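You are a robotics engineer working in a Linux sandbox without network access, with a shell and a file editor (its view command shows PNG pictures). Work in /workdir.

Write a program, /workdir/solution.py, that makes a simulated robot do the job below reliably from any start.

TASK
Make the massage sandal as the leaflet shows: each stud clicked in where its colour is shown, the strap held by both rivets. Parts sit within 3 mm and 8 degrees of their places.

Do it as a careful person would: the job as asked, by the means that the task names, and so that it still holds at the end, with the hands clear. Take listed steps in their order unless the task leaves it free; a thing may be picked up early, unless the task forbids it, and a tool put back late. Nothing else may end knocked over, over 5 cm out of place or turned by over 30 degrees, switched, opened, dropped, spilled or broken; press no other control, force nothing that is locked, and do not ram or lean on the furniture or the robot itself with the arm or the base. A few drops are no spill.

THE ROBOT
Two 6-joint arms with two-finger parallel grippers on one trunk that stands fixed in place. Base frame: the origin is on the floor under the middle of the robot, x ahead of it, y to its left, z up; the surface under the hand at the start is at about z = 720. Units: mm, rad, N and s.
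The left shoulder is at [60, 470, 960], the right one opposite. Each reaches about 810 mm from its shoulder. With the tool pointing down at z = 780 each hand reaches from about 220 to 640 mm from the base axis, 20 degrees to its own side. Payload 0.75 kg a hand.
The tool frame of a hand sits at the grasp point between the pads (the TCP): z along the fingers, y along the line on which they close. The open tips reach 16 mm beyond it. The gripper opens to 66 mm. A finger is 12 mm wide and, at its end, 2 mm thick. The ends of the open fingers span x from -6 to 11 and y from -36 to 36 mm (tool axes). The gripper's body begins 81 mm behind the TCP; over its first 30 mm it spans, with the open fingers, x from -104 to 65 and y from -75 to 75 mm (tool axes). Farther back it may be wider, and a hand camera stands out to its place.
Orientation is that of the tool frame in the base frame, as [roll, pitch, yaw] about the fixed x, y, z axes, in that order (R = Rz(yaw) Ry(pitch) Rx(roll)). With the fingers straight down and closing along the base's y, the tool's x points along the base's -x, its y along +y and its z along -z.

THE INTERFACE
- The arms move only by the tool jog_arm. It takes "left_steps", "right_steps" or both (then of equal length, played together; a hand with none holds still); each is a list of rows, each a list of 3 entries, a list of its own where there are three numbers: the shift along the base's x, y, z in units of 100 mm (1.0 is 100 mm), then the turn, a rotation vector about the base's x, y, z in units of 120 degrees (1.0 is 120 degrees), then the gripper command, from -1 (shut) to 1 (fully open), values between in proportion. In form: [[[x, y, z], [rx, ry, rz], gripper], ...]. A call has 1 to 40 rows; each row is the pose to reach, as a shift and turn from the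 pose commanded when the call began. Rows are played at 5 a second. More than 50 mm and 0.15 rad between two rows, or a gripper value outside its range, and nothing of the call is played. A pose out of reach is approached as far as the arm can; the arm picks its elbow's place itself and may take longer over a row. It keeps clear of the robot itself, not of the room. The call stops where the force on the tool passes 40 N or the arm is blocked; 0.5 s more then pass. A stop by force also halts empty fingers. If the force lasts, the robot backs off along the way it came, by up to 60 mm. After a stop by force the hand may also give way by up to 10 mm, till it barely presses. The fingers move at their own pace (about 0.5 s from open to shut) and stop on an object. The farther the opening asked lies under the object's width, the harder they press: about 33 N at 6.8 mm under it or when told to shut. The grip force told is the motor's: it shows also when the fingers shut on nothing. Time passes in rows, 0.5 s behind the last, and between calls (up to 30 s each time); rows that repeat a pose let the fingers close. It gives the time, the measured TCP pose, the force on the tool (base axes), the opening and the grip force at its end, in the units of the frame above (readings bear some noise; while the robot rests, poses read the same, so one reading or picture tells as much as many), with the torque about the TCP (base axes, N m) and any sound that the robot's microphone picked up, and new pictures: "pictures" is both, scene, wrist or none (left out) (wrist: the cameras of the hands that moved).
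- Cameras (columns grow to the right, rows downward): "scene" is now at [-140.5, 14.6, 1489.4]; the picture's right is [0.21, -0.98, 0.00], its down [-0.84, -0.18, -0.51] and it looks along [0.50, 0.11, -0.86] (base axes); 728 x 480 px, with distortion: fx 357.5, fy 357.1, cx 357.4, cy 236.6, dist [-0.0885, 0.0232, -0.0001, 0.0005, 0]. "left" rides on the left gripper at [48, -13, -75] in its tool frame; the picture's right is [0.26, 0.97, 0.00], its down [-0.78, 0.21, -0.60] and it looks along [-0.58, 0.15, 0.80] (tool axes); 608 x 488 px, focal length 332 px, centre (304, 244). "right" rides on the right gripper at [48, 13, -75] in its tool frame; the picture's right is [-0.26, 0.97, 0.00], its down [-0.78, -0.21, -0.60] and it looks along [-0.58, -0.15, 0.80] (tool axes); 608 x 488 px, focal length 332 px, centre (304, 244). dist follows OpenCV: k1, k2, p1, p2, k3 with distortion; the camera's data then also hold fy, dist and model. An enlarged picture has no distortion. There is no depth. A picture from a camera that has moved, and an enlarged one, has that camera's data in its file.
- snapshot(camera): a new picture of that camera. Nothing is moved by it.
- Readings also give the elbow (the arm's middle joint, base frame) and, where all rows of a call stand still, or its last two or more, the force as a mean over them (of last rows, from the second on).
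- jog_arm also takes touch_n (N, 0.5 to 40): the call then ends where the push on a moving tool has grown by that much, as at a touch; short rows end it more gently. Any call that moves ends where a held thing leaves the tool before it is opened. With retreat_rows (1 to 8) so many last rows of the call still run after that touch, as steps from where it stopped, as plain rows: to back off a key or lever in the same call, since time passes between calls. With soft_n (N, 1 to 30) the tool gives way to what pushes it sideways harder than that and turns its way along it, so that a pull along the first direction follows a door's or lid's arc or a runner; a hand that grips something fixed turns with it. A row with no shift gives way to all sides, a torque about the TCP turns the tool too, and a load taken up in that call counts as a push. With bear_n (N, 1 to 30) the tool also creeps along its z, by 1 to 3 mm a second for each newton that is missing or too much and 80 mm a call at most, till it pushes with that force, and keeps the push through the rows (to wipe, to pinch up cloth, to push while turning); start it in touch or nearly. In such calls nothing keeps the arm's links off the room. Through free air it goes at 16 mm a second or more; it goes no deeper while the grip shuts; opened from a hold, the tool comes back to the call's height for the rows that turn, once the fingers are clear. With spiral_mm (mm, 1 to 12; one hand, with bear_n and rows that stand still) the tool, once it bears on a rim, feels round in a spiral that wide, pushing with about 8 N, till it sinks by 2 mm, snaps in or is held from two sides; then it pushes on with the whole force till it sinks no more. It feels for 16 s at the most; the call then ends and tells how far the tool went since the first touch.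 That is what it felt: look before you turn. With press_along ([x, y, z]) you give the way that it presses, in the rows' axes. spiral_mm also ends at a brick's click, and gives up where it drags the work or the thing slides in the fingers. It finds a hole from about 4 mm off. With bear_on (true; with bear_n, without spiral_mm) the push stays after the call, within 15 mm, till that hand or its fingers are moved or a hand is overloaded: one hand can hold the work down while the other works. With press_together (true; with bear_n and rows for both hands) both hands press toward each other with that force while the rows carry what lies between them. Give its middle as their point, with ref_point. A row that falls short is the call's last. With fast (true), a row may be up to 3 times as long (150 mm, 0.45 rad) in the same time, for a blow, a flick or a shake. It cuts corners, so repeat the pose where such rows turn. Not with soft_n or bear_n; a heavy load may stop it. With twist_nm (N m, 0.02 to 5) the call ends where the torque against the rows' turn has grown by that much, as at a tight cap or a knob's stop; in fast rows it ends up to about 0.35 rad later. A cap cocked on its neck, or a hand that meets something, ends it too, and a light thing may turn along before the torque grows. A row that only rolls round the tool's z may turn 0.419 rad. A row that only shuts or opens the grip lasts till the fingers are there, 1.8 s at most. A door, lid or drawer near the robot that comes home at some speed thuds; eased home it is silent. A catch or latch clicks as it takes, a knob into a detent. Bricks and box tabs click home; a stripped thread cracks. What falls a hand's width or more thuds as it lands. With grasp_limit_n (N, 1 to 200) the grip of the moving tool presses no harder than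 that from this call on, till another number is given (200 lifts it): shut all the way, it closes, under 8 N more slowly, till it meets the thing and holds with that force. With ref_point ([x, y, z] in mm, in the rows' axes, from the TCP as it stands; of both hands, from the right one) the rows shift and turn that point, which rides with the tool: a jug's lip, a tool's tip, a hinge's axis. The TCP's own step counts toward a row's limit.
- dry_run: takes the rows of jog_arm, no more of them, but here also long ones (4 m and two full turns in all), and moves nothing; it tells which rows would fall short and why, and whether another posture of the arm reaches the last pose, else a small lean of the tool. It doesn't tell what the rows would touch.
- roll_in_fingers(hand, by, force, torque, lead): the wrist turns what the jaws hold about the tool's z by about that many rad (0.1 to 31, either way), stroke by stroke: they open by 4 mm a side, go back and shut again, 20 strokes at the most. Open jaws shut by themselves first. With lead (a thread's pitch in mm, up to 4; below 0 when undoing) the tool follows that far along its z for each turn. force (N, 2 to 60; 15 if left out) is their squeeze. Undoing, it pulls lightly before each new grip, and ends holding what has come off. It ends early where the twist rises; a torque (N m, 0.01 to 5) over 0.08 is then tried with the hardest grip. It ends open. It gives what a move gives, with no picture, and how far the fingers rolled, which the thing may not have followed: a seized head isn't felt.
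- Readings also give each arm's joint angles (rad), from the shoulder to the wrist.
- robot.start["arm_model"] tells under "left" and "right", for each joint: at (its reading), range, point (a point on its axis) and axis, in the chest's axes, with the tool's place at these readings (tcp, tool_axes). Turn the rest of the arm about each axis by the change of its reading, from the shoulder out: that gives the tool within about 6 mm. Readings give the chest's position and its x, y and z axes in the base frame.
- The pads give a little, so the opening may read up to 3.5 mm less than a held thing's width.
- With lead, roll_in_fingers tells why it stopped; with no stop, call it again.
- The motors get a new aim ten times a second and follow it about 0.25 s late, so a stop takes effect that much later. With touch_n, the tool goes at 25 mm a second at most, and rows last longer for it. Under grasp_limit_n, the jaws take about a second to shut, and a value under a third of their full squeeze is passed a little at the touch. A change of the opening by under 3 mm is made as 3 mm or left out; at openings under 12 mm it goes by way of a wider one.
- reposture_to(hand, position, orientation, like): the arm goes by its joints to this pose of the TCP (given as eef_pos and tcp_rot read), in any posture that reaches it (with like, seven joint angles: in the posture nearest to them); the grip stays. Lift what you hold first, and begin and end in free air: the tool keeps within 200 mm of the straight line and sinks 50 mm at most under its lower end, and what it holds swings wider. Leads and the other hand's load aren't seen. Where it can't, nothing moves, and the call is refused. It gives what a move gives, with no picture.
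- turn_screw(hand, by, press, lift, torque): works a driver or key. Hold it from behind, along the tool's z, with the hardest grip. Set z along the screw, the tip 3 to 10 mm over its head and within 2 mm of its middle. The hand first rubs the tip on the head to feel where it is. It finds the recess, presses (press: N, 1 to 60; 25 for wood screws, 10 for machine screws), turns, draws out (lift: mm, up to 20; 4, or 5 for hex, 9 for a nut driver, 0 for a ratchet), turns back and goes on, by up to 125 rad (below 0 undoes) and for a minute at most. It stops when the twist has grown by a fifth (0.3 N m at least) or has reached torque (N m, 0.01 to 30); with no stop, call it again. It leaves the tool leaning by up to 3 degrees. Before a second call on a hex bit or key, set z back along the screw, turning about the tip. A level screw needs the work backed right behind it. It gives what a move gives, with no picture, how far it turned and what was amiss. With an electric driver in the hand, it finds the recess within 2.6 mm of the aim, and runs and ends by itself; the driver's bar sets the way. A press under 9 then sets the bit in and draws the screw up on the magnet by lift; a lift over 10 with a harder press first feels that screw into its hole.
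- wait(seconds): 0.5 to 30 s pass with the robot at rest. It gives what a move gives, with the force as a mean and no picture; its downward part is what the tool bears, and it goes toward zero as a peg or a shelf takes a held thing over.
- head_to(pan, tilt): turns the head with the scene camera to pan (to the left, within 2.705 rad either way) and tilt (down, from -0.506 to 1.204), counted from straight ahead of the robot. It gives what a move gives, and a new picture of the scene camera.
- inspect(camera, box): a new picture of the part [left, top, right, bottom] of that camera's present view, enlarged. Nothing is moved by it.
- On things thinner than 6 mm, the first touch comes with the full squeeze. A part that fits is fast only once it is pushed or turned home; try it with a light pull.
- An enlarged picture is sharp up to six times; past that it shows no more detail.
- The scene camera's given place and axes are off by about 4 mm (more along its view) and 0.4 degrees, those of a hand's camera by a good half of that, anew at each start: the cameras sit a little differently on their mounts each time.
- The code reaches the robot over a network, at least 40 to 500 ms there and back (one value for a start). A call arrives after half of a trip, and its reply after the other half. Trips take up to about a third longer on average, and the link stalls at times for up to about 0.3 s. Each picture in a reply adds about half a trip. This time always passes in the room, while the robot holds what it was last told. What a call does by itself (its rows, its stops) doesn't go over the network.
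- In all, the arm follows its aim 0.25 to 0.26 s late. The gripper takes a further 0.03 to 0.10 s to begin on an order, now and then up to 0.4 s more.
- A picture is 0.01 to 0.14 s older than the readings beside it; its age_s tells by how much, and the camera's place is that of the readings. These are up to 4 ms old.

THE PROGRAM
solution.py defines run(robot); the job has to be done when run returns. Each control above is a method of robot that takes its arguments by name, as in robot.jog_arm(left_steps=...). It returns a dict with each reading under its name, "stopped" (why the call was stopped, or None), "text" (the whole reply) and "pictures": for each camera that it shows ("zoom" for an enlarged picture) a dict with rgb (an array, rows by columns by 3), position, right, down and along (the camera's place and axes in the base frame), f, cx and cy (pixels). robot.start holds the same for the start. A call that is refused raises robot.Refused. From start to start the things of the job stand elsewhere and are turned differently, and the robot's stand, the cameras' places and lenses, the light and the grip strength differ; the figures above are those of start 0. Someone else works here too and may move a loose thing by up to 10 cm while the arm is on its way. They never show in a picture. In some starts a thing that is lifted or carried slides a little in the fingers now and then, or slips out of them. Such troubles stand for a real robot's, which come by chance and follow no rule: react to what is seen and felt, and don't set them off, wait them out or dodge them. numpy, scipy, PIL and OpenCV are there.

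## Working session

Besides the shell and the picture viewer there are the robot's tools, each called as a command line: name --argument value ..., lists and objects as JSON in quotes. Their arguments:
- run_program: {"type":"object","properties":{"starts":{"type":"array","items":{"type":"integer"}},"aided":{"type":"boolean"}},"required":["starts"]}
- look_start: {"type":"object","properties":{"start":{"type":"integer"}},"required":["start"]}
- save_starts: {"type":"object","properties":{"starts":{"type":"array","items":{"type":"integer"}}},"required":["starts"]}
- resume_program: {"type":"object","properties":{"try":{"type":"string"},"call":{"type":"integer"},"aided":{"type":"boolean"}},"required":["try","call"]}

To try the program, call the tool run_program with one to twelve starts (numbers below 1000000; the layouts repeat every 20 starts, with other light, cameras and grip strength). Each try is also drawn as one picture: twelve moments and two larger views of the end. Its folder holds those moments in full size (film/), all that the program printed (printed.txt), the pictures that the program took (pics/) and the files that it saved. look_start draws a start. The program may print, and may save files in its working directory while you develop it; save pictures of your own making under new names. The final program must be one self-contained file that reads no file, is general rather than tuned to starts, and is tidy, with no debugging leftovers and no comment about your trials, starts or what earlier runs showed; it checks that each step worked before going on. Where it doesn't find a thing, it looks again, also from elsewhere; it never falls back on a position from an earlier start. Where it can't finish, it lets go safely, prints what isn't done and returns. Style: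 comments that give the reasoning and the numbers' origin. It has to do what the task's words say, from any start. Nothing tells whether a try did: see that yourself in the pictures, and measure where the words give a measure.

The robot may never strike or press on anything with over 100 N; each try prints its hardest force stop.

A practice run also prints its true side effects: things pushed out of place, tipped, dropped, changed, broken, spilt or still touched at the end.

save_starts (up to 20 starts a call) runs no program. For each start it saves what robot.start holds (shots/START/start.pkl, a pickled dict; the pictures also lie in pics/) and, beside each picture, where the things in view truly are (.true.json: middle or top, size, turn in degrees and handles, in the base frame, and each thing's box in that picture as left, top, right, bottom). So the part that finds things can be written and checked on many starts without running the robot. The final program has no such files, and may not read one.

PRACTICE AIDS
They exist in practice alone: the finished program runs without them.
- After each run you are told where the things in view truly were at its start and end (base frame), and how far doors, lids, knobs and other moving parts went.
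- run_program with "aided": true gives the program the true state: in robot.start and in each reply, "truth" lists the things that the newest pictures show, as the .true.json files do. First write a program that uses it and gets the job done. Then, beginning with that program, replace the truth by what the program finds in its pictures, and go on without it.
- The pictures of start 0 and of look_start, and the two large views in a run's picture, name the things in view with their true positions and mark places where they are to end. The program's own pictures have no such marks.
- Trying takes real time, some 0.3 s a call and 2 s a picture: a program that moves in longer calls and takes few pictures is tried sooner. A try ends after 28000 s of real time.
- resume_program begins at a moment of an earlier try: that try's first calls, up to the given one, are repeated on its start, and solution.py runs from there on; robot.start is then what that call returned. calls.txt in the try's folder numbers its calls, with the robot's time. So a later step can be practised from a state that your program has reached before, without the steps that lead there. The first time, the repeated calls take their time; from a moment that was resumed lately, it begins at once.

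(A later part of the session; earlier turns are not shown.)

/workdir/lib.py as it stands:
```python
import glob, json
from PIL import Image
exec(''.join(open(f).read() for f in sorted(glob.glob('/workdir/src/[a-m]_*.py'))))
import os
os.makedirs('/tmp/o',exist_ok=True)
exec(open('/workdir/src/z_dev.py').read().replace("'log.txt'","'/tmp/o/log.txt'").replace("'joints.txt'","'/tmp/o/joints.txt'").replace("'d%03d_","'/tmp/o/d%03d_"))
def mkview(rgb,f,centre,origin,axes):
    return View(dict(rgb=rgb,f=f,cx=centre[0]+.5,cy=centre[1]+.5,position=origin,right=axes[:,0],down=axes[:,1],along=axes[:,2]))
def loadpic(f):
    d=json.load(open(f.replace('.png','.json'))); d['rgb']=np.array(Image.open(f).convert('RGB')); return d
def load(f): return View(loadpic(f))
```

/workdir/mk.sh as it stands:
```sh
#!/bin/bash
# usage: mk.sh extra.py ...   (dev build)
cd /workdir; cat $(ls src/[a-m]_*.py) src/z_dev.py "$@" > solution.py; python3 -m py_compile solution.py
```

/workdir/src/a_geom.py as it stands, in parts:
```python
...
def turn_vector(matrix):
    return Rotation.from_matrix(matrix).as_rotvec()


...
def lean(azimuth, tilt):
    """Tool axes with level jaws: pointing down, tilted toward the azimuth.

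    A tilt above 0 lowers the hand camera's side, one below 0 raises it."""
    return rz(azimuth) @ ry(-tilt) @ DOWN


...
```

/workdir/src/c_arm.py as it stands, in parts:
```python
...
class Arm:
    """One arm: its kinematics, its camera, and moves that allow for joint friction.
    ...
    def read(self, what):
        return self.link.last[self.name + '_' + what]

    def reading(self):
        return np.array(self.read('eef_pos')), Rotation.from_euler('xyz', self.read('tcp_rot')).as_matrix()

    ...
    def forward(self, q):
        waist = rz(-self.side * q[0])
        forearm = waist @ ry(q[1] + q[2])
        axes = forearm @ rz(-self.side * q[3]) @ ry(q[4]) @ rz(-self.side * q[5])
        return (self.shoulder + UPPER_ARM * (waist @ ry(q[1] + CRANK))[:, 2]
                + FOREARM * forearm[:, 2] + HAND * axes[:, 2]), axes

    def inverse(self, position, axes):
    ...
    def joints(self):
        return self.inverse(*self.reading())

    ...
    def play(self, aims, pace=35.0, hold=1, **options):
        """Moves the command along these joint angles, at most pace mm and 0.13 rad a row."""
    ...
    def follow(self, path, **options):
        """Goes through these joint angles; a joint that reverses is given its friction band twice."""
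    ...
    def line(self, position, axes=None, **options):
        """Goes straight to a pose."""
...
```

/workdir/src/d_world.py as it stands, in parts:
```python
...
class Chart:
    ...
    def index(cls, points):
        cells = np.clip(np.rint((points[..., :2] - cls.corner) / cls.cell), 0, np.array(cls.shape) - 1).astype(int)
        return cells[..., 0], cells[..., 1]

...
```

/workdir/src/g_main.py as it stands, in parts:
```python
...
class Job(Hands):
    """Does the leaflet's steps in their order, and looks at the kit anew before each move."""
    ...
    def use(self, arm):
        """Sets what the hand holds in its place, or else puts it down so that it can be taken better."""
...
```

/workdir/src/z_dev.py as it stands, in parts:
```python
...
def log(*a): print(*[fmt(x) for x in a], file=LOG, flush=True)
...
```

```bash
cd /workdir && cat src/z_dev.py | head -70; cat t_gap.py; grep -E "sole cost|tow\?|^--- step|towed|pulled" runs/029_start27/log.txt | cut -c1-220 | head -60
```

```text
# ---- development only
import pickle, time, json, traceback
LOG = open('log.txt', 'w')
JLOG = open('joints.txt', 'w')
def fmt(x):
    if isinstance(x, np.ndarray): return np.round(x.astype(float), 1 if np.abs(x).max(initial=0) > 3 else 2).tolist()
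    if isinstance(x, (float, np.floating)): return round(float(x), 2)
    return x
def log(*a): print(*[fmt(x) for x in a], file=LOG, flush=True)
COUNT = [0]
def dump(tag, view, hulls=(), dots=()):
    COUNT[0] += 1
    im = np.ascontiguousarray(view.rgb[..., ::-1].astype(np.uint8))
    for p in hulls:
        if view.depth(p).min() > 5: cv2.polylines(im, [np.int32(Hull(view, p).corners * 16)], True, (255, 255, 255), 1, cv2.LINE_AA, 4)
    for d in dots: cv2.circle(im, tuple(np.int32(np.array(d[:2]) * 16).tolist()), int(16 * (d[2] if len(d) > 2 else 1.5)), (255, 0, 255), 1, cv2.LINE_AA, 4)
    for es, gs in getattr(view, 'traced', {}).values():
        for e, g in zip(es, gs): cv2.circle(im, tuple(np.int32(e * 16).tolist()), 16, (0, 255, 0) if g else (0, 0, 255), -1, cv2.LINE_AA, 4)
    cv2.putText(im, '%d %s' % (COUNT[0], tag), (4, 16), 0, .55, (0, 255, 255), 1, cv2.LINE_AA)
    cv2.imwrite('d%03d_%s.jpg' % (COUNT[0], tag.split()[0]), im); log('    d%d' % COUNT[0], tag)
def state(arm, tag):
    r = arm.link.last; P, R = arm.pose()
    txt = [l for l in r.get('text', '').split('\n') if l and not l.startswith(('left', 'right', 'chest', 'head', 't:', 'the right tool went', 'the left tool went', 'stops so far'))]
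    log('  [%s]' % tag, r['t'], P, 'F', arm.read('force'), 'w', arm.read('grip_width'), (r.get('stopped') or '')[:90], ' | '.join(txt)[:120])
def truth(link, name, near):
    T = [t for t in link.last.get('truth', []) if name in t['name']]
    if T:
        t = min(T, key=lambda t: norm(np.array(t['centre']) - near)); return t['centre'], t['yaw'], t['tilt']
def freeze(x):
    if isinstance(x, (Link, Arm)) and freeze.depth > 0: return ('REF', getattr(x, 'name', 'link'))
    if isinstance(x, View): return ('OBJ', 'View', {k: v for k, v in x.__dict__.items() if k in ('f', 'centre', 'size', 'origin', 'axes')})
    if type(x).__module__ == Part.__module__ and hasattr(x, '__dict__'):
        freeze.depth += 1; d = {k: freeze(v) for k, v in x.__dict__.items()}; freeze.depth -= 1
        return ('OBJ', type(x).__name__, d)
    return [freeze(v) for v in x] if isinstance(x, list) else x
freeze.depth = 0
def thaw(x, refs):
    if isinstance(x, tuple) and len(x) and isinstance(x[0], str) and x[0] == 'REF': return refs[x[1]]
    if isinstance(x, tuple) and len(x) and isinstance(x[0], str) and x[0] == 'OBJ':
        o = object.__new__(globals()[x[1]]); o.__dict__.update({k: thaw(v, refs) for k, v in x[2].items()}); return o
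    return [thaw(v, refs) for v in x] if isinstance(x, list) else x
CALLS = [0]
def checkpoint(job):
    last = {k: v for k, v in job.link.last.items() if k not in ('pictures', 'truth')}
    pickle.dump((CALLS[0], last, job.link.clicks, freeze(job), [freeze(a) for a in job.arms]), open('ck%d.pkl' % CALLS[0], 'wb'))
    log('--- step at call', CALLS[0], 't', job.link.last['t'], 'cpu', time.process_time())
RESUME = None
def restored(robot):
    import base64
    CALLS[0], last, clicks, j, arms = pickle.loads(base64.b64decode(RESUME))
    robot.start = {**last, **robot.start}
    job = Job(robot); job.link.clicks = clicks
    refs = {'link': job.link, **{a.name: a for a in job.arms}}
    for a, f in zip(job.arms, arms): a.__dict__.update(thaw(f, refs).__dict__)
    old = thaw(j, refs).__dict__; job.world.__dict__.update(old.pop('world').__dict__); job.__dict__.update(old)
    parts, job.world.parts = job.world.parts, []
    for p in parts:
        q = Part(p.kind, p.middle, p.ray, p.level); q.__dict__.update(p.__dict__); job.world.parts.append(q)
    return job

def run(robot):
    job = restored(robot) if RESUME else Job(robot)
    try: job.work()
    except Exception: log('CRASH', traceback.format_exc())
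from lib import *
import sys
def world_at(run,call):
    class R:
        class Refused(Exception): pass
    r=R(); r.start=pickle.load(open('shots/0/start.pkl','rb'))
    import base64
    globals()['RESUME']=None
    import lib
    lib.RESUME=base64.b64encode(open('runs/%s/ck%d.pkl'%(run,call),'rb').read()); r.start={'arm_model':r.start['arm_model'],'chest position':r.start['chest position']}
    return lib.restored(r)
if __name__=='__main__':
    job=world_at('027_start22',215); w=job.world; arm=job.arms[0]
    g=Ground(w.heights(),0); c=np.array([380.5,-91.2,736.2]); az=np.arctan2(-.5,.86)
    print(w.sole[0],w.on_sole(SOLE_EDGE[14]))
    for t in (-35,-40,-44):
        axes=lean(az+np.pi,np.radians(t)); pos=c+UP*5.5-axes@hold_point(np.radians(50))
        pts=hand_points(1,26)[0]; P=pos+pts@axes.T; gap=g.gap(P,0)
        print(t,[(pts[i].round().tolist(),P[i].round().tolist(),round(gap[i],1)) for i in np.argsort(gap)[:4]])
    print(arm.offsets)
--- step at call 0 t 0.0 cpu 0.5
--- step at call 67 t 114.6 cpu 5.98
sole cost [310.3]
tow? () [(301.5, 'right', 5)]
  [pulled [-105.-15.j  -16.-10.j]] 144.5 [466.5, -153.4, 773.2] F [7.5, 4.7, -2.8] w 11.5  
    towed [-130.2, -114.9] 0
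  [pulled [-35.-5.j -14.+0.j]] 147.1 [431.6, -157.4, 773.3] F [7.3, 4.0, -2.0] w 11.5  
    towed [-113.5, -105.6] 0
  [pulled [ -8.+17.j   5.-10.j -12. -4.j]] 149.5 [429.5, -146.4, 773.3] F [-4.2, -9.9, 8.6] w 11.5  
    towed [-105.4, -106.1] 0
  [pulled [ 19.+28.j -20.-30.j -16. -8.j]] 152.2 [443.4, -116.5, 773.1] F [-7.7, -10.9, 10.1] w 11.4  
    towed [-106.5, -107.1] 0
  [pulled [ 15. -6.j  12.+27.j -20. +5.j]] 154.2 [451.6, -114.1, 773.1] F [-9.7, -3.2, 8.6] w 11.4  
    towed [-107.4, -110.0] 0
  [pulled [ 10. +4.j -21.-37.j -19. -7.j]] 156.0 [462.2, -112.1, 773.0] F [-12.5, -7.2, 11.8] w 11.4  
    towed [-110.3, -113.8] 0
  [pulled [-18.-41.j -21. -7.j  -6. +1.j]] 159.0 [450.1, -151.9, 773.0] F [6.0, 7.6, 0.8] w 11.5  
    towed [-113.6, -113.6] 0
  [pulled [-21.-7.j -14.-1.j]] 161.1 [430.0, -159.3, 773.4] F [7.8, 8.1, -1.1] w 11.4  
    towed [-112.8, -109.3] 0
--- step at call 103 t 164.5 cpu 10.95
sole cost [7.2]
tow? () [(4.9, 'right', 5)]
  [pulled [14.+52.j  8. +4.j -8.+16.j]] 192.4 [452.4, -111.4, 772.1] F [-6.5, -8.5, 3.5] w 11.5  
    towed [-109.5, -109.4] 0
  [pulled [-10. -2.j -23.-42.j]] 194.6 [444.1, -109.8, 772.0] F [8.4, 7.0, -1.4] w 11.5  
    towed [-109.1, -107.3] 0
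  [pulled [-23.-42.j]] 197.6 [419.9, -148.6, 772.2] F [6.4, 7.8, -0.6] w 11.5  
    towed [-106.4, -106.6] 0
  [pulled [ 30.-2.j  -9.-1.j -23.-3.j]] 200.2 [445.4, -148.9, 772.4] F [-8.3, -2.8, 5.1] w 11.5  
    towed [-107.5, -111.1] 0
  [pulled [ 23. +7.j -26. +3.j -23.-17.j]] 202.5 [469.8, -141.8, 772.6] F [-9.3, -5.4, 6.2] w 11.5  
    towed [-112.0, -114.3] 0
  [pulled [-29. +0.j -18.-13.j]] 205.1 [447.6, -145.9, 772.2] F [10.2, 5.4, 1.2] w 11.5  
    towed [-113.5, -110.4] 0
  [pulled [ 16.+72.j -41.-80.j]] 209.2 [462.9, -82.0, 771.9] F [-7.5, -11.9, 7.6] w 11.4  
    towed [-110.7, -110.2] 0
  [pulled [-15. -1.j  38. +7.j -61.-77.j]] 211.5 [447.5, -78.9, 771.5] F [9.4, 7.3, 0.7] w 11.4  
    towed [-109.6, -106.3] 0
--- step at call 138 t 214.7 cpu 16.13
sole cost [8.3]
tow? () [(2.3, 'left', 5), (3.3, 'right', 5)]
  [pulled [-8.-35.j  0. -6.j -5. -2.j]] 243.0 [435.9, -112.4, 774.5] F [5.3, 7.6, -2.7] w 11.4  
    towed [-105.9, -106.3] 0
  [pulled [ 0.-6.j -5.-2.j]] 244.6 [435.2, -116.7, 774.8] F [5.3, 8.2, -1.1] w 11.4  
    towed [-106.2, -106.1] 0
--- step at call 161 t 248.0 cpu 19.23
sole cost [5.0]
tow? () [(0.5, 'right', 5)]
--- step at call 201 t 302.5 cpu 24.63
sole cost [5.1]
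--- step at call 223 t 343.8 cpu 29.42
sole cost [5.1]
--- step at call 247 t 387.9 cpu 34.43
sole cost [5.4]
--- step at call 296 t 475.2 cpu 38.45
sole cost [5.1]
--- step at call 317 t 513.9 cpu 42.04
sole cost [5.4]
--- step at call 346 t 578.8 cpu 45.44
```

```bash
cd /workdir && grep -hE "TOUCH|SLIDE" runs/029_start2*/log.txt | cut -c1-140; grep -hE "\[stroke|\[bear" runs/029_start2*/log.txt | cut -c1-110
```

```text
    TOUCH brass -0.97 1.51 [-3.6, 5.3, 5.5]
    TOUCH brass -0.97 1.46 [-0.4, 0.4, 6.1]
    TOUCH brass -0.96 1.06 [-4.4, 4.7, 5.9]
    SLIDE blue -0.64 off 2.63 0.0
    SLIDE blue 0.4 off 4.71 0.0
    SLIDE blue -0.4 off 2.14 0.0
    TOUCH brass -0.95 0.97 [-3.9, -0.3, 6.4]
    TOUCH brass -0.96 1.25 [-1.5, -0.9, 5.6]
    TOUCH brass -0.96 0.95 [0.2, -2.3, 5.8]
    TOUCH brass -0.96 0.63 [-0.2, -1.7, 8.0]
    SLIDE brass 0.48 off 2.9 0.0
    SLIDE brass 1.1 off 5.43 0.0
    TOUCH brass -0.96 0.36 [-3.0, -6.4, 6.3]
    TOUCH brass -0.96 0.31 [-1.3, 5.7, 4.9]
    TOUCH brass -0.96 -0.16 [-2.8, 4.6, 6.1]
    TOUCH brass -0.95 -0.34 [-2.7, 5.6, 6.8]
    TOUCH brass -0.95 0.47 [-1.7, 0.9, 6.1]
    TOUCH brass -0.95 0.62 [0.5, 0.6, 4.8]
    TOUCH brass -0.96 0.86 [-1.5, 2.9, 5.6]
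    TOUCH brass -0.95 0.3 [-2.2, 4.7, 7.0]
    TOUCH brass -0.96 0.49 [-2.8, 3.7, 6.9]
    TOUCH brass -0.96 0.32 [-1.6, 2.9, 6.6]
    TOUCH brass -0.95 0.48 [-3.3, 3.5, 4.5]
  [stroke 1.0 [0.1 0.2]] 113.9 [483.0, 90.3, 781.4] F [-0.7, 1.2, 0.6] w 14.2  
  [bear 7.9] 116.3 [482.6, 89.4, 774.5] F [-2.2, 1.8, 6.4] w 14.2  
  [stroke [-0.2 -0.6 -1.8 -2.2]] 221.9 [432.5, -71.3, 814.9] F [-2.5, -5.5, 0.9] w 49.5  
  [bear [-4.2 -4.5 -5.7 -6. ]] 224.4 [433.4, -71.6, 811.0] F [-1.3, -3.6, 5.7] w 49.5  
  [stroke 1.2 [0.4 0.1]] 449.8 [464.5, -15.9, 789.0] F [0.2, 0.8, 1.7] w 10.8  
  [bear 12.3] 452.1 [463.6, -16.1, 777.9] F [-2.2, 4.0, 5.1] w 10.8  
  [stroke 2.2 [-0.5  0.6]] 614.1 [386.0, -28.9, 787.7] F [-0.9, 1.2, 1.6] w 11.0  
  [bear 10.8] 616.5 [385.6, -29.1, 779.1] F [-2.5, 5.6, 7.3] w 10.8  
  [stroke 0.6 [-0.4 -0.1]] 117.9 [540.0, -228.7, 781.6] F [-3.3, -2.7, 5.6] w 11.5  
  [bear 0.6] 120.2 [540.1, -228.6, 781.6] F [-3.9, -3.0, 5.0] w 11.5  
  [stroke -1.2 [2.  0.7]] 132.8 [541.6, -227.8, 782.8] F [1.6, 0.2, 2.2] w 11.5  
  [bear 0.3] 135.2 [542.4, -227.4, 781.3] F [-0.2, 0.0, 7.9] w 11.5  
  [stroke -0.0 [1.6 1.7]] 148.4 [541.2, -227.3, 781.8] F [-0.4, -1.2, 3.6] w 11.5  
  [bear 0.1] 150.7 [541.2, -227.3, 781.7] F [-3.3, -2.2, 5.3] w 11.5  
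  [stroke [-2.4 -2.6 -1.9 -2. ]] 255.5 [476.1, -230.3, 815.3] F [2.0, -0.9, 2.4] w 49.6  
  [bear [-5.2 -5.4 -5.1 -5.3]] 257.8 [477.9, -229.9, 812.3] F [1.0, -0.4, 4.5] w 49.6  
  [stroke 1.5 [ 0.1 -0. ]] 367.6 [418.8, -208.4, 788.1] F [0.9, 0.5, 1.6] w 10.8  
  [bear 10.3] 369.9 [418.7, -208.2, 779.3] F [-1.6, 0.0, 7.4] w 10.8  
  [stroke 1.7 [-0.9 -0.7]] 528.2 [381.7, -185.5, 787.9] F [-0.4, -1.7, 2.0] w 10.8  
  [bear 5.4] 530.5 [381.9, -185.8, 784.2] F [-3.4, -1.9, 7.7] w 10.8  
  [stroke 1.6 [ 0.9 -0.9]] 104.5 [592.8, -216.0, 780.7] F [-4.8, -1.7, 1.6] w 11.5  
  [bear 8.8] 106.7 [594.3, -215.0, 773.5] F [-7.4, -3.3, 10.0] w 11.5  
  [stroke [ 2.3  2.4 -1.1 -1. ]] 243.2 [473.8, -161.0, 818.2] F [-2.4, -2.4, 3.4] w 49.7  
  [bear [-3.7 -3.5 -7.  -6.8]] 245.4 [474.0, -159.3, 812.3] F [0.7, 0.5, 4.3] w 49.7  
  [stroke -0.6 [1.1 2.3]] 344.4 [414.0, -145.5, 790.9] F [-1.6, -1.6, 3.7] w 10.8  
  [bear -0.5] 346.7 [414.2, -145.2, 790.8] F [-1.7, -2.5, 5.2] w 10.8  
  [stroke 0.0 [1.6 0.4]] 356.8 [413.3, -146.6, 790.1] F [-1.7, -3.1, 3.3] w 10.8  
  [bear 0.1] 359.0 [413.8, -145.9, 790.0] F [-2.6, -2.8, 4.8] w 10.8  
  [stroke 3.3 [-0.8 -0.4]] 367.0 [410.5, -148.4, 787.5] F [-0.9, -0.5, 2.9] w 10.8  
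  [bear 5.2] 369.2 [411.4, -148.0, 785.6] F [0.0, -3.0, 5.6] w 10.8  
  [stroke 1.7 [ 0.1 -0.2]] 491.6 [451.0, -215.2, 787.9] F [-2.6, -3.1, 2.2] w 10.8  
  [bear 12.5] 493.8 [451.1, -215.4, 777.1] F [-6.2, -5.0, 9.1] w 10.8  
  [stroke 1.5 [ 0.2 -0.1]] 105.6 [532.5, -145.1, 781.9] F [-5.2, -5.8, 1.0] w 11.5  
  [bear 8.1] 107.8 [534.8, -143.6, 775.3] F [-4.1, -2.0, 6.1] w 11.5  
  [stroke [-1.1 -1.2 -1.  -1.2]] 289.0 [428.9, -156.7, 817.7] F [0.2, -0.7, 1.7] w 49.9  
  [bear [-4.7 -4.9 -4.9 -5.1]] 291.2 [430.7, -157.4, 813.9] F [-0.8, -2.1, 7.3] w 49.9  
  [stroke 3.0 [0.1 0.1]] 465.6 [399.8, -99.8, 786.1] F [-3.3, 3.2, 1.7] w 10.9  
  [bear 11.2] 467.8 [399.9, -99.1, 777.9] F [-4.3, 7.2, 5.9] w 10.9  
```

```bash
cd /workdir && awk '/^USE blue/,/^SET blue/' runs/029_start23/log.txt | grep -vE "^    d[0-9]+ (held|sole)" | cut -c1-190
```

```text
USE blue 19.43 1.5 5 1.31
    arrived right [-0.48, 0.48, 0.64] [-0.26, -0.08, -0.05]
    spots 8 [np.int64(7), np.int64(11), np.int64(13), np.int64(6), np.int64(12), np.int64(4), np.int64(5), np.int64(2)]
    sole [-0.6, 7.6, 3.7] [2.33, -0.57, -2.77] 204 204.0
      miss [-1.01, 0.24, -1.82] [1.5, 0.4, 1.9]
    depth free-kept -0.25 moved 0.48 0.01
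    held [4.8, -0.3, 18.6] 19.42 -0.01 [36.0, 15.0] [33.0, 15.0] 1
    sole [0.74, -0.61, 0.09] [-0.15, 0.07, -0.19] 230 230.0
    d24 close
    tip [-0.9, 1.2, 14.8] [-0.01, 0.0, -1.0] hole [30.0] [0.74, -0.61, 0.07]
      ease [0.09, 0.43, -0.1] [-0.0, 6.0, 0.0, 0.9, -3.6, -2.0] [1.2, 1.0, 1.9]
    depth free-kept -0.52 moved 0.18 0.01
    held [4.9, -0.3, 18.7] 19.77 -0.01 [36.0, 15.0] [32.0, 15.0] 1
    sole [-1.0, 0.18, -0.3] [-0.01, -0.04, -0.03] 192 192.0
    d27 close
    tip [2.1, 0.2, 4.1] [-0.0, -0.0, -1.0] hole [25.0] [-1.03, -0.06, 0.0]
      ease [-0.68, 0.62, -0.74] [0.4, 1.2, 5.3, 2.8, -0.6, -1.7] [1.8, -0.6, 1.6]
      ease [-0.34, -0.46, -0.65] [-1.48, 0.0, 0.0, 0.5, -1.35, -2.31] [0.7, 0.4, 2.0]
      ease [-0.35, -0.81, -0.25] [0.23, 0.02, 0.0, 2.11, -1.91, -1.7] [-2.0, -0.2, 1.6]
      ease [-0.37, -0.09, 1.36] [0.5, 6.0, 0.0, 5.8, -7.6, -5.7] [-3.3, -2.7, 5.6]
  [stroke 0.6 [-0.4 -0.1]] 117.9 [540.0, -228.7, 781.6] F [-3.3, -2.7, 5.6] w 11.5  
  [bear 0.6] 120.2 [540.1, -228.6, 781.6] F [-3.9, -3.0, 5.0] w 11.5  
    depth free-kept -0.3 moved 0.39 0.01
    held [4.7, 0.1, 18.6] 19.58 -0.02 [34.0, 15.0] [29.0, 15.0] 1
    sole [1.0, 0.07, -0.05] [-0.04, -0.01, -0.03] 171 171.0
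    d30 close
    tip [-2.46, 0.27, -0.48] [-0.0, 0.0, -1.0] hole [10.0] [0.95, -0.08, 0.06]
    SLIDE blue -0.64 off 2.63 0.0
      miss [-0.4, -0.2, 4.0] [1.7, 0.0, -2.9]
    depth free-kept 0.17 moved 0.19 0.01
    held [5.0, -0.1, 18.0] 19.57 -0.01 [36.0, 15.0] [32.0, 15.0] 1
    sole [-1.0, 0.28, 0.2] [0.1, -0.01, 0.06] 229 229.0
    d33 close
    tip [2.5, -0.5, 8.6] [-0.01, -0.0, -1.0] hole [29.0] [-0.97, 0.35, 0.09]
      ease [-1.4, 0.98, 1.24] [-0.1, 7.0, 0.0, 1.2, -5.9, -3.0] [-0.2, -0.1, 1.2]
    depth free-kept -0.01 moved 0.11 0.0
    held [4.9, -0.1, 18.0] 19.51 -0.01 [36.0, 15.0] [33.0, 15.0] 1
    sole [1.1, -0.54, 0.02] [-0.09, 0.03, -0.04] 204 204.0
    d36 close
    tip [-3.6, 2.2, 5.2] [-0.0, 0.01, -1.0] hole [29.0] [1.05, -0.59, 0.09]
      ease [-2.32, 0.29, -1.09] [-1.8, 6.2, 0.0, -7.4, -18.1, -3.6] [-1.6, -0.2, 1.8]
      ease [0.97, -0.34, -0.38] [-1.7, 0.0, 0.0, 2.6, -8.5, -6.2] [-1.9, -0.5, 1.4]
      ease [1.4, 0.04, 0.43] [0.3, 0.0, 0.5, 2.0, 3.1, 0.1] [-0.3, 0.4, 2.0]
      ease [2.0, 0.7, 3.2] [0.4, 5.7, 2.0, 3.1, -2.4, -2.6] [1.6, 0.2, 2.2]
  [stroke -1.2 [2.  0.7]] 132.8 [541.6, -227.8, 782.8] F [1.6, 0.2, 2.2] w 11.5  
  [bear 0.3] 135.2 [542.4, -227.4, 781.3] F [-0.2, 0.0, 7.9] w 11.5  
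    depth free-kept 0.21 moved 0.34 0.0
    held [4.8, -0.4, 17.8] 19.67 -0.0 [36.0, 15.0] [32.0, 14.0] 1
    sole [-0.52, 0.25, -0.36] [0.04, -0.03, -0.03] 184 184.0
    d39 close
    tip [4.4, 1.0, 0.3] [0.02, 0.01, -1.0] hole [23.0] [-0.68, -0.04, -0.02]
    SLIDE blue 0.4 off 4.71 0.0
      miss [2.43, 0.91, 2.87] [-1.8, -0.6, -3.5]
      miss [0.53, 0.01, 0.17] [-5.2, -1.9, 0.6]
    depth free-kept -0.1 moved 0.65 0.0
    held [4.7, 0.2, 18.4] 19.85 -0.01 [34.0, 15.0] [31.0, 15.0] 1
    sole [-0.17, 0.6, 0.02] [0.06, 0.0, 0.08] 229 229.0
    d42 close
    tip [-0.8, -1.0, 12.4] [-0.01, -0.02, -1.0] hole [29.0] [-0.21, 0.51, 0.14]
      ease [-0.91, -0.29, 0.07] [-0.6, 11.0, 0.8, -2.3, -6.8, -1.9] [0.4, 0.2, 1.8]
    depth free-kept 0.1 moved 0.35 0.0
    held [4.6, -0.1, 18.3] 19.92 -0.01 [34.0, 15.0] [31.0, 15.0] 1
    sole [0.6, -0.63, -0.08] [-0.1, 0.02, -0.04] 197 197.0
    d45 close
    tip [-1.7, 1.0, 4.3] [0.01, -0.0, -1.0] hole [24.0] [0.55, -0.73, 0.0]
      ease [-1.62, -1.01, -1.64] [-0.8, 4.5, 0.0, -2.8, -10.2, -2.7] [-3.4, -1.4, 2.3]
      ease [-0.86, -2.12, -1.34] [-1.6, 0.0, 0.0, 11.7, -6.1, -11.1] [-2.8, -1.5, 0.6]
      ease [1.9, 0.38, 0.5] [0.7, 0.0, 0.0, 11.8, -5.4, -8.5] [-3.2, -1.5, 1.5]
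      ease [1.56, 1.73, 2.01] [0.3, 4.6, 4.0, 2.5, -2.3, -2.4] [-0.4, -1.2, 3.6]
  [stroke -0.0 [1.6 1.7]] 148.4 [541.2, -227.3, 781.8] F [-0.4, -1.2, 3.6] w 11.5  
  [bear 0.1] 150.7 [541.2, -227.3, 781.7] F [-3.3, -2.2, 5.3] w 11.5  
    depth free-kept -0.47 moved 0.46 0.0
    held [4.9, -0.6, 18.4] 19.91 -0.0 [37.0, 15.0] [32.0, 11.0] 1
    sole [-0.11, 0.36, 0.01] [-0.03, -0.01, -0.06] 183 183.0
    d48 close
    tip [2.13, 0.96, -0.3] [0.01, 0.02, -1.0] hole [17.0] [-0.16, 0.21, 0.06]
    SLIDE blue -0.4 off 2.14 0.0
    STOPPED stopped in row 5 (right hand): it sank and bears again, or is held from two sides; the commanded pose is now the measured one
  [felt 8.1 [-0.  0.]] 158.2 [539.5, -228.6, 773.5] F [-1.4, -1.9, 7.5] w 11.5 stopped in row 5 (right hand): it sank and bears again, or is held from two sides; the com stopped in row 5 (ri
  [press 7] 160.3 [539.4, -228.8, 773.3] F [-3.9, -1.0, 9.1] w 11.5  
    HEARD ['heard: snap']
  [press 14] 162.5 [539.5, -228.8, 772.3] F [-5.0, -1.1, 17.1] w 11.5  heard: snap
  [let off] 164.4 [539.6, -228.8, 772.7] F [1.2, -0.8, 5.6] w 11.5  
SET blue 5 True attempt 2 ([535.0, -216.0, 755.0], -123.0, 0)
```

```bash
cd /workdir && cat t_fr6.py; python3 t_fr6.py 029 | tail -40; cat t_st.py
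```

```text
import json,glob,numpy as np,sys
np.set_printoptions(precision=2,suppress=True,linewidth=200)
R=[]
for f in sorted(glob.glob('runs/%s*/joints.txt'%sys.argv[1])):
    for l in open(f):
        r=json.loads(l); R.append(dict(run=f[5:16],arm=r[0],call=r[1],pace=r[2],n=r[3],q=np.array(r[4]),want=np.array(r[5])*1e3,cmd=np.array(r[6])*1e3,went=np.array(r[7])*1e3,lead=np.array(r[8])*1e3,F=np.array(r[9])))
S=[r for r in R if r['n']==1 and np.abs(r['want']).max()<70 and r['F'][2]<4.5]
print(len(R),len(S))
B=np.array([2.3,20,6.8,1.8,2.2,2.8])
for j in range(6):
    w=np.array([r['want'][j] for r in S]); g=np.array([r['went'][j] for r in S]); L=np.array([r['lead'][j] for r in S])
    e=(g-w)*np.sign(w); rev=L*np.sign(w)<-.5*B[j]; same=L*np.sign(w)>.5*B[j]
    for nm,m in (('same',same),('rev',rev),('mid',~same&~rev)):
        print(j,nm,' '.join('%s-%s: %d %+.1f±%.1f |'%(a,b,k.sum(),e[k].mean(),e[k].std()) for a,b in ((0,1.5),(1.5,4),(4,10),(10,70)) for k in [m&(abs(w)>=a)&(abs(w)<b)] if k.sum()>3))
646 254
0 same 0-1.5: 67 +0.5±1.2 | 1.5-4: 19 -0.1±1.3 | 4-10: 9 -0.7±2.1 |
0 rev 0-1.5: 92 -0.5±1.2 | 1.5-4: 12 +0.3±1.9 | 4-10: 9 +0.8±1.9 | 10-70: 5 -0.5±2.5 |
0 mid 0-1.5: 30 -0.2±1.0 | 1.5-4: 7 -1.7±1.5 |
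1 same 0-1.5: 15 +1.6±1.7 | 1.5-4: 21 -0.2±1.8 | 4-10: 103 -0.5±2.6 | 10-70: 64 +0.6±2.5 |
1 rev 4-10: 8 +0.0±3.2 | 10-70: 18 -0.4±5.7 |
1 mid 0-1.5: 23 +0.0±0.0 |
2 same 0-1.5: 25 +1.8±2.8 | 1.5-4: 28 +1.6±3.8 | 4-10: 27 +0.2±3.6 | 10-70: 11 -3.1±3.7 |
2 rev 1.5-4: 11 +2.3±3.5 | 4-10: 12 +6.1±5.4 | 10-70: 22 +0.5±5.7 |
2 mid 0-1.5: 115 -0.0±0.2 |
3 same 0-1.5: 36 +1.0±2.6 | 1.5-4: 41 +1.4±3.7 | 4-10: 31 +0.4±5.4 | 10-70: 24 -1.4±5.9 |
3 rev 0-1.5: 27 +1.4±4.5 | 1.5-4: 28 +0.1±4.7 | 4-10: 32 +1.2±4.8 | 10-70: 15 +2.3±7.4 |
3 mid 0-1.5: 10 +1.1±3.6 | 1.5-4: 7 -0.4±3.8 |
4 same 0-1.5: 14 +3.2±4.4 | 1.5-4: 40 +1.4±3.6 | 4-10: 71 -0.1±4.9 | 10-70: 68 -0.6±5.0 |
4 rev 0-1.5: 6 -0.8±3.7 | 1.5-4: 16 -2.5±2.7 | 4-10: 14 -0.5±4.0 | 10-70: 19 -1.8±6.3 |
4 mid 
5 same 0-1.5: 32 +1.0±3.9 | 1.5-4: 47 +0.3±3.8 | 4-10: 43 +0.3±4.1 | 10-70: 37 -0.9±7.7 |
5 rev 0-1.5: 25 +0.1±4.3 | 1.5-4: 24 +2.6±7.6 | 4-10: 21 +2.6±5.1 | 10-70: 17 +2.0±6.2 |
5 mid 0-1.5: 4 +0.0±0.7 |
import glob,re,sys,numpy as np
for pre in sys.argv[1:]:
    S=[];M=[]
    for d in sorted(glob.glob('runs/%s*'%pre)):
        try: L=open(d+'/log.txt').read().splitlines()
        except: continue
        for i,l in enumerate(L):
            m=re.search(r'\[stroke (-?[\d.]+) \[\s*(-?[\d.]+)\s+(-?[\d.]+)\s*\]',l)
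            if m: S.append([float(x) for x in m.groups()])
            m=re.search(r'^      miss \[(.*?)\]',l)
            if m: M.append(eval('['+m.group(1)+']')+[L[i-1].startswith('      miss')])
    if not S: continue
    S=np.array(S);M=np.array(M,float)
    print(pre,len(S),'sunk',(S[:,0]>3).mean().round(2),'lat',np.percentile(np.hypot(S[:,1],S[:,2]),[25,50,75,90]).round(1),
      '| first miss',np.percentile(np.hypot(*M[M[:,3]==0,:2].T),[25,50,75,90]).round(1),'later',np.percentile(np.hypot(*M[M[:,3]==1,:2].T),[25,50,75,90]).round(1),len(M))
```

```bash
cd /workdir && cat > t_fr7.py <<'E'
import json,glob,numpy as np,sys
np.set_printoptions(precision=2,suppress=True,linewidth=200)
for f in sorted(glob.glob('runs/%s*/joints.txt'%sys.argv[1])):
    R=[json.loads(l) for l in open(f)]
    for arm in ('left','right'):
        S=[r for r in R if r[0]==arm]
        if len(S)<20: continue
        d=np.array([np.array(r[4])+r[7]-np.array(r[11])[[0,1,3,4,5,6]] for r in S])*1e3
        d-=np.round(np.median(d,0)/10)*10
        small=np.array([np.abs(r[5]).max()<.07 for r in S])[1:]
        print(f,arm,len(S),'std',d.std(0),'diff std small',np.diff(d,axis=0)[small].std(0))
print(R[10][4],R[10][7],R[10][11])
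E
python3 t_fr7.py 029
```

```text
runs/029_start22/joints.txt left 97 std [0.66 0.78 1.31 1.45 1.42 1.44] diff std small [0.75 1.18 1.82 1.6  1.73 1.86]
runs/029_start22/joints.txt right 47 std [0.63 0.87 1.18 1.   1.48 1.03] diff std small [0.9  1.1  1.57 2.06 2.17 1.44]
runs/029_start23/joints.txt right 139 std [0.75 0.79 1.13 1.26 1.28 1.27] diff std small [0.79 1.09 1.43 1.56 1.27 1.77]
runs/029_start25/joints.txt right 132 std [0.73 0.68 1.07 1.44 1.13 1.52] diff std small [0.86 1.   1.72 2.3  1.8  2.3 ]
runs/029_start27/joints.txt left 106 std [0.76 0.73 1.23 1.3  0.97 1.38] diff std small [0.62 1.03 1.62 1.46 1.21 1.48]
runs/029_start27/joints.txt right 113 std [0.75 0.81 1.1  1.48 1.35 1.53] diff std small [0.76 1.1  1.42 1.58 1.85 1.8 ]
[1.10852, 0.8409, 1.02179, -0.27443, 1.29757, -1.43025] [-0.08735, 0.0119, -0.02358, 0.00621, -0.00042, -0.09196] [1.023, 0.853, 0.0, 0.997, -0.271, 1.297, -1.522]
```

```bash
cd /workdir && cat > t_fr8.py <<'E'
import json,glob,numpy as np,sys
np.set_printoptions(precision=1,suppress=True,linewidth=200)
R=[json.loads(l) for l in open('runs/029_start23/joints.txt')]
p=None
for r in R:
    j=np.array(r[11])[[0,1,3,4,5,6]]*1e3
    if 48<r[1]<95 and p is not None:
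        f=lambda x:' '.join('%6.1f'%v for v in x)
        print(r[1],r[2],'want',f(np.array(r[5])*1e3),'| cmd',f(np.array(r[6])*1e3),'| went',f(j-p))
    p=j
E
python3 t_fr8.py; sed -n 55,60p runs/029_start23/calls.txt | cut -c1-400
```

```text
49 20 want    0.0 -114.6   -7.6  -46.3  110.1   70.5 | cmd    0.0 -153.0  -21.7  -46.0  114.3   70.5 | went   -2.0 -113.0  -11.0  -47.0  114.0   66.0
51 35 want  384.2  266.5 -570.4  -63.7    7.2  993.3 | cmd  388.8  300.0 -571.7  -63.5    4.9  993.3 | went  387.0  265.0 -569.0  -68.0    8.0 1000.0
53 15 want   11.4   49.2   32.7   74.5 -109.7  -16.5 | cmd   11.4   48.8   46.6   78.2 -114.2  -22.1 | went   13.0   45.0   32.0   70.0 -110.0  -10.0
56 8 want    0.7   10.2    8.3   -1.2  -25.3   -8.9 | cmd    0.7   10.1    8.4   -4.9  -25.4   -8.9 | went    0.0   14.0    1.0    0.0  -21.0  -16.0
57 4 want   -0.0    6.0    0.0    0.9   -3.6   -1.9 | cmd   -0.0    6.0    0.0    4.5   -3.6   -1.9 | went    0.0    6.0    2.0    1.0   -5.0   -4.0
60 4 want    0.4    1.2    5.3    2.8   -0.6   -1.7 | cmd    0.4    1.2    6.6    4.8   -0.6   -3.4 | went    0.0    1.0    9.0   11.0   -3.0   -7.0
61 4 want   -1.5    0.0    0.0    0.5   -1.4   -2.3 | cmd   -6.1    0.0    0.0    0.5   -3.3   -2.3 | went    0.0    2.0    0.0   -4.0   -4.0    4.0
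62 4 want    0.2    0.0    0.0    2.1   -1.9   -1.7 | cmd    0.2    0.0    0.0    2.1   -4.3   -1.7 | went    0.0    0.0    0.0   -1.0    0.0    3.0
63 4 want    0.6    6.0    0.0    5.8   -7.6   -5.7 | cmd    4.9    6.5    0.0    5.8   -7.6   -5.7 | went    0.0    2.0    0.0    5.0   -2.0   -3.0
67 15 want   -0.2  -19.8  -13.4  -17.4   27.0   23.8 | cmd   -0.2  -59.7  -25.4  -20.9   31.3   29.4 | went    0.0  -11.0  -16.0  -16.0   21.0   17.0
70 8 want    3.0   -8.1   21.9    7.7  -21.0   -7.6 | cmd    4.4   -7.9   35.6   11.3  -25.4  -13.2 | went    1.0   -7.0   21.0   11.0  -19.0   -8.0
71 4 want   -0.1    7.0    0.0    1.2   -5.9   -3.0 | cmd   -0.1   46.9    0.0    1.1   -5.9   -3.0 | went    2.0    0.0   11.0    7.0  -12.0   -6.0
74 4 want   -1.9    6.2    0.0   -7.4  -18.1   -3.6 | cmd   -3.7    6.2    0.0   -8.8  -18.2   -3.6 | went    0.0    7.0    0.0   -9.0  -11.0   -3.0
75 4 want   -1.7    0.0    0.0    2.6   -8.5   -6.2 | cmd   -1.7    0.0    0.0    6.2   -8.6   -6.2 | went   -2.0    2.0    0.0    0.0  -13.0   -4.0
76 4 want    0.3    0.0    0.5    2.0    3.1    0.1 | cmd    0.3    0.0    0.5    2.0    7.5    0.1 | went    0.0    0.0    0.0    5.0   -2.0   -5.0
77 4 want    0.4    5.6    2.0    3.1   -2.4   -2.6 | cmd    0.4    5.7    2.5    5.0   -6.7   -4.9 | went    0.0    0.0    0.0    4.0   -2.0   -3.0
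81 15 want    0.8  -25.9   -6.5  -25.6   52.0   39.3 | cmd    4.4  -65.7  -20.2  -29.2   56.5   44.7 | went    2.0  -16.0  -11.0  -30.0   54.0   47.0
82 15 want   -0.1    2.0  -15.4   -5.2   12.3    7.4 | cmd   -0.1   41.9  -15.5   -5.2   12.3    7.4 | went    2.0    0.0  -10.0   -4.0    9.0    5.0
85 8 want   -2.8    4.6   16.2   28.9  -31.5  -36.7 | cmd   -5.1    4.6   29.9   32.6  -36.0  -42.3 | went    0.0    0.0   14.0   25.0  -30.0  -38.0
86 4 want   -0.6   11.0    0.8   -2.3   -6.8   -1.9 | cmd   -0.6   10.9    0.8   -5.9   -6.7   -1.9 | went   -4.0    9.0    7.0    7.0  -12.0  -13.0
89 4 want   -0.8    4.5    0.0   -2.8  -10.2   -2.7 | cmd   -3.5    4.5    0.0   -2.8  -10.2   -2.7 | went   -1.0    7.0    0.0   -2.0   -2.0    0.0
90 4 want   -1.6    0.0    0.0   11.7   -6.1  -11.1 | cmd   -3.3    0.0    0.0   15.3   -6.1  -11.1 | went   -2.0    0.0    0.0    0.0   -2.0    0.0
91 4 want    0.7    0.0    0.0   11.8   -5.4   -8.5 | cmd    5.0    0.0    0.0   11.8   -5.4   -8.5 | went    0.0    0.0    0.0   14.0  -15.0  -12.0
92 4 want    0.3    4.6    4.0    2.5   -2.3   -2.4 | cmd    0.3    4.6    5.7    2.5   -2.3   -2.4 | went    0.0    4.0    1.0   12.0   -4.0   -7.0
55 109.3 s snapshot
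56 110.7 s jog_arm
57 112.1 s jog_arm
58 112.3 s inspect
59 112.6 s snapshot
60 114.0 s jog_arm
```

```bash
cd /workdir && cat > t_fr9.py <<'E'
from lib import *
import json,glob,sys
import matplotlib; matplotlib.use('Agg'); import matplotlib.pyplot as plt
class L: last=pickle.load(open('shots/0/start.pkl','rb'))
A={n:Arm(L,n) for n in ('left','right')}
C=[];W=[];WA=[]
for f in sorted(glob.glob('runs/029*/joints.txt')):
    for l in open(f):
        r=json.loads(l); a=A[r[0]]; q=np.array(r[4])
        if r[3]!=1 or np.abs(r[6]).max()>.03 or abs(r[6][1]-r[5][1])>.003 or abs(r[6][2]-r[5][2])>.003 or r[9][2]>4: continue
        p0,a0=a.forward(q)
        def d(x):
            p,b=a.forward(q+np.array(x)); return np.r_[p-p0,turn_vector(b@a0.T)*1e3]
        C.append(d(r[6]));W.append(d(r[7]));WA.append(d(r[5]))
C=np.array(C);W=np.array(W);WA=np.array(WA);print(len(C))
fig,ax=plt.subplots(2,3,figsize=(15,9))
for i,x in enumerate(ax.ravel()): x.plot(C[:,i],W[:,i]+C[:,i]-WA[:,i],'.'); x.grid(); x.plot([C[:,i].min(),C[:,i].max()],[C[:,i].min(),C[:,i].max()],'k',lw=.5)
plt.tight_layout(); plt.savefig('v/a.png',dpi=70)
E
python3 t_fr9.py
```

```text
Traceback (most recent call last):
  File "/workdir/t_fr9.py", line 3, in <module>
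    import matplotlib; matplotlib.use('Agg'); import matplotlib.pyplot as plt
    ^^^^^^^^^^^^^^^^^
ModuleNotFoundError: No module named 'matplotlib'
```

```bash
cd /workdir && cat > plot.py <<'E'
import numpy as np,cv2
def scatter(panels,cols=3,size=400,path='v/a.png'):
    ims=[]
    for name,x,y in panels:
        im=np.full((size,size,3),255,np.uint8); lo=min(x.min(),y.min()); hi=max(x.max(),y.max())
        f=lambda v:(v-lo)/(hi-lo)*(size-30)+15
        st=10**np.floor(np.log10((hi-lo)/2.5))
        for t in np.arange(np.ceil(lo/st)*st,hi,st):
            c=(120,)*3 if abs(t)<1e-9 else (220,)*3
            cv2.line(im,(int(f(t)),0),(int(f(t)),size),c); cv2.line(im,(0,size-int(f(t))),(size,size-int(f(t))),c)
        cv2.line(im,(0,size),(size,0),(200,200,255))
        for a,b in zip(x,y): cv2.circle(im,(int(f(a)),size-int(f(b))),2,(200,0,0),-1)
        cv2.putText(im,'%s grid %g'%(name,st),(5,15),0,.5,(0,0,0)); ims.append(im)
    while len(ims)%cols: ims.append(ims[0]*0)
    cv2.imwrite(path,np.vstack([np.hstack(ims[i:i+cols]) for i in range(0,len(ims),cols)]))
E
python3 - <<'E'
s=open('/workdir/t_fr9.py').read()
s=s.replace("import matplotlib; matplotlib.use('Agg'); import matplotlib.pyplot as plt","from plot import scatter")
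s=s[:s.index('fig,ax')]+"scatter([('xyzXYZ'[i],C[:,i],W[:,i]) for i in range(6)])\n"
open('/workdir/t_fr9.py','w').write(s)
E
python3 t_fr9.py
```

```text
188
```

View /workdir/v/a.png

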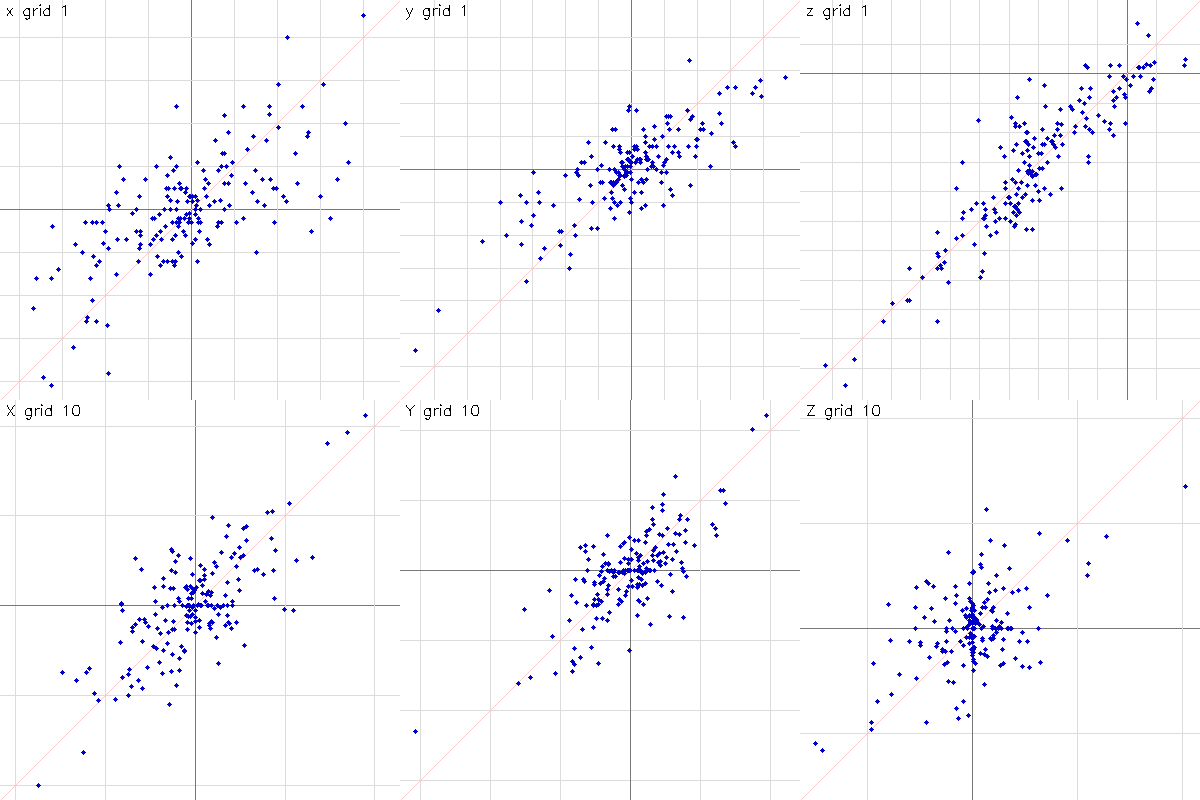

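```bash
cd /workdir && cat > exp/tiny.py <<'E'
def run(robot):
    job=Job(robot); arm=job.arms[1]
    arm.follow([arm.inverse(np.array([480,-200,900.]),lean(1.0,0.35))])
    def J(): return np.array(arm.read('joint angles'))[[0,1,3,4,5,6]]*1e3
    for j,st,n,hold in ((5,0,4,1),(5,3,12,1),(4,3,12,1),(4,-3,8,1),(3,3,10,1),(0,1,10,1),(4,3,8,5)):
        q=arm.joints(); j0=J(); p0=arm.reading()[0]; log('joint',j,st,hold)
        for k in range(n):
            a=q+np.eye(6)[j]*st*1e-3*k; b=a+np.eye(6)[j]*st*1e-3
            arm.play([a,b],hold=hold)
            log(k+1,st*(k+1),J()-j0,arm.reading()[0]-p0,arm.forward(b)[0]-arm.forward(q)[0])
E
./mk.sh exp/tiny.py
```

```text
(no output)
```

run_program --starts '[22]' --aided true

```text
start 22: the program ran to its end; ended at 84 s after 65 calls; force stops 0; side effects: none; picture: runs/030_start22/film.png
truly, at the start (base frame, mm): wooden sandal sole middle [471.0, 10.0, 742.0], turned -91.0 degrees; black sandal strap middle [308.0, 48.0, 763.0], turned -58.0 degrees; large red massage stud middle [397.0, 186.0, 741.0], turned -123.0 degrees; medium yellow massage stud middle [336.0, 274.0, 738.0], turned -139.0 degrees; small blue massage stud middle [415.0, -199.0, 746.0], turned -91.0 degrees; large red massage stud middle [508.0, -199.0, 741.0], turned 17.0 degrees; medium yellow massage stud middle [472.0, 220.0, 746.0], turned -91.0 degrees; small blue massage stud middle [322.0, 181.0, 736.0], turned 172.0 degrees; medium yellow massage stud middle [563.0, -219.0, 730.0], turned 25.0 degrees; large red massage stud middle [538.0, 252.0, 741.0], turned -135.0 degrees; medium yellow massage stud middle [404.0, -288.0, 738.0], turned -125.0 degrees; small blue massage stud middle [434.0,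 317.0, 736.0], turned -63.0 degrees; brass rivet middle [365.0, -198.0, 743.0], turned -91.0 degrees; brass rivet middle [334.0, -216.0, 736.0], turned 134.0 degrees; grey work board middle [409.0, 11.0, 732.0], turned -91.0 degrees
truly, at the end (base frame, mm): wooden sandal sole middle [471.0, 10.0, 742.0], turned -91.0 degrees; black sandal strap middle [308.0, 48.0, 763.0], turned -58.0 degrees; large red massage stud middle [397.0, 186.0, 741.0], turned -123.0 degrees; medium yellow massage stud middle [336.0, 274.0, 738.0], turned -139.0 degrees; small blue massage stud middle [415.0, -199.0, 746.0], turned -91.0 degrees; large red massage stud middle [508.0, -199.0, 741.0], turned 17.0 degrees; medium yellow massage stud middle [472.0, 220.0, 746.0], turned -91.0 degrees; small blue massage stud middle [322.0, 181.0, 736.0], turned 172.0 degrees; medium yellow massage stud middle [563.0, -219.0, 730.0], turned 25.0 degrees; large red massage stud middle [538.0, 252.0, 741.0], turned -135.0 degrees; medium yellow massage stud middle [404.0, -288.0, 738.0], turned -125.0 degrees; small blue massage stud middle [434.0, 317.0, 736.0], turned -63.0 degrees; brass rivet middle [365.0, -198.0, 743.0], turned -91.0 degrees; brass rivet middle [334.0, -216.0, 736.0], turned 134.0 degrees; cream brush cup middle [610.0, -370.0, 768.0], turned -90.0 degrees; grey work board middle [409.0, 11.0, 732.0], turned -91.0 degrees
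```

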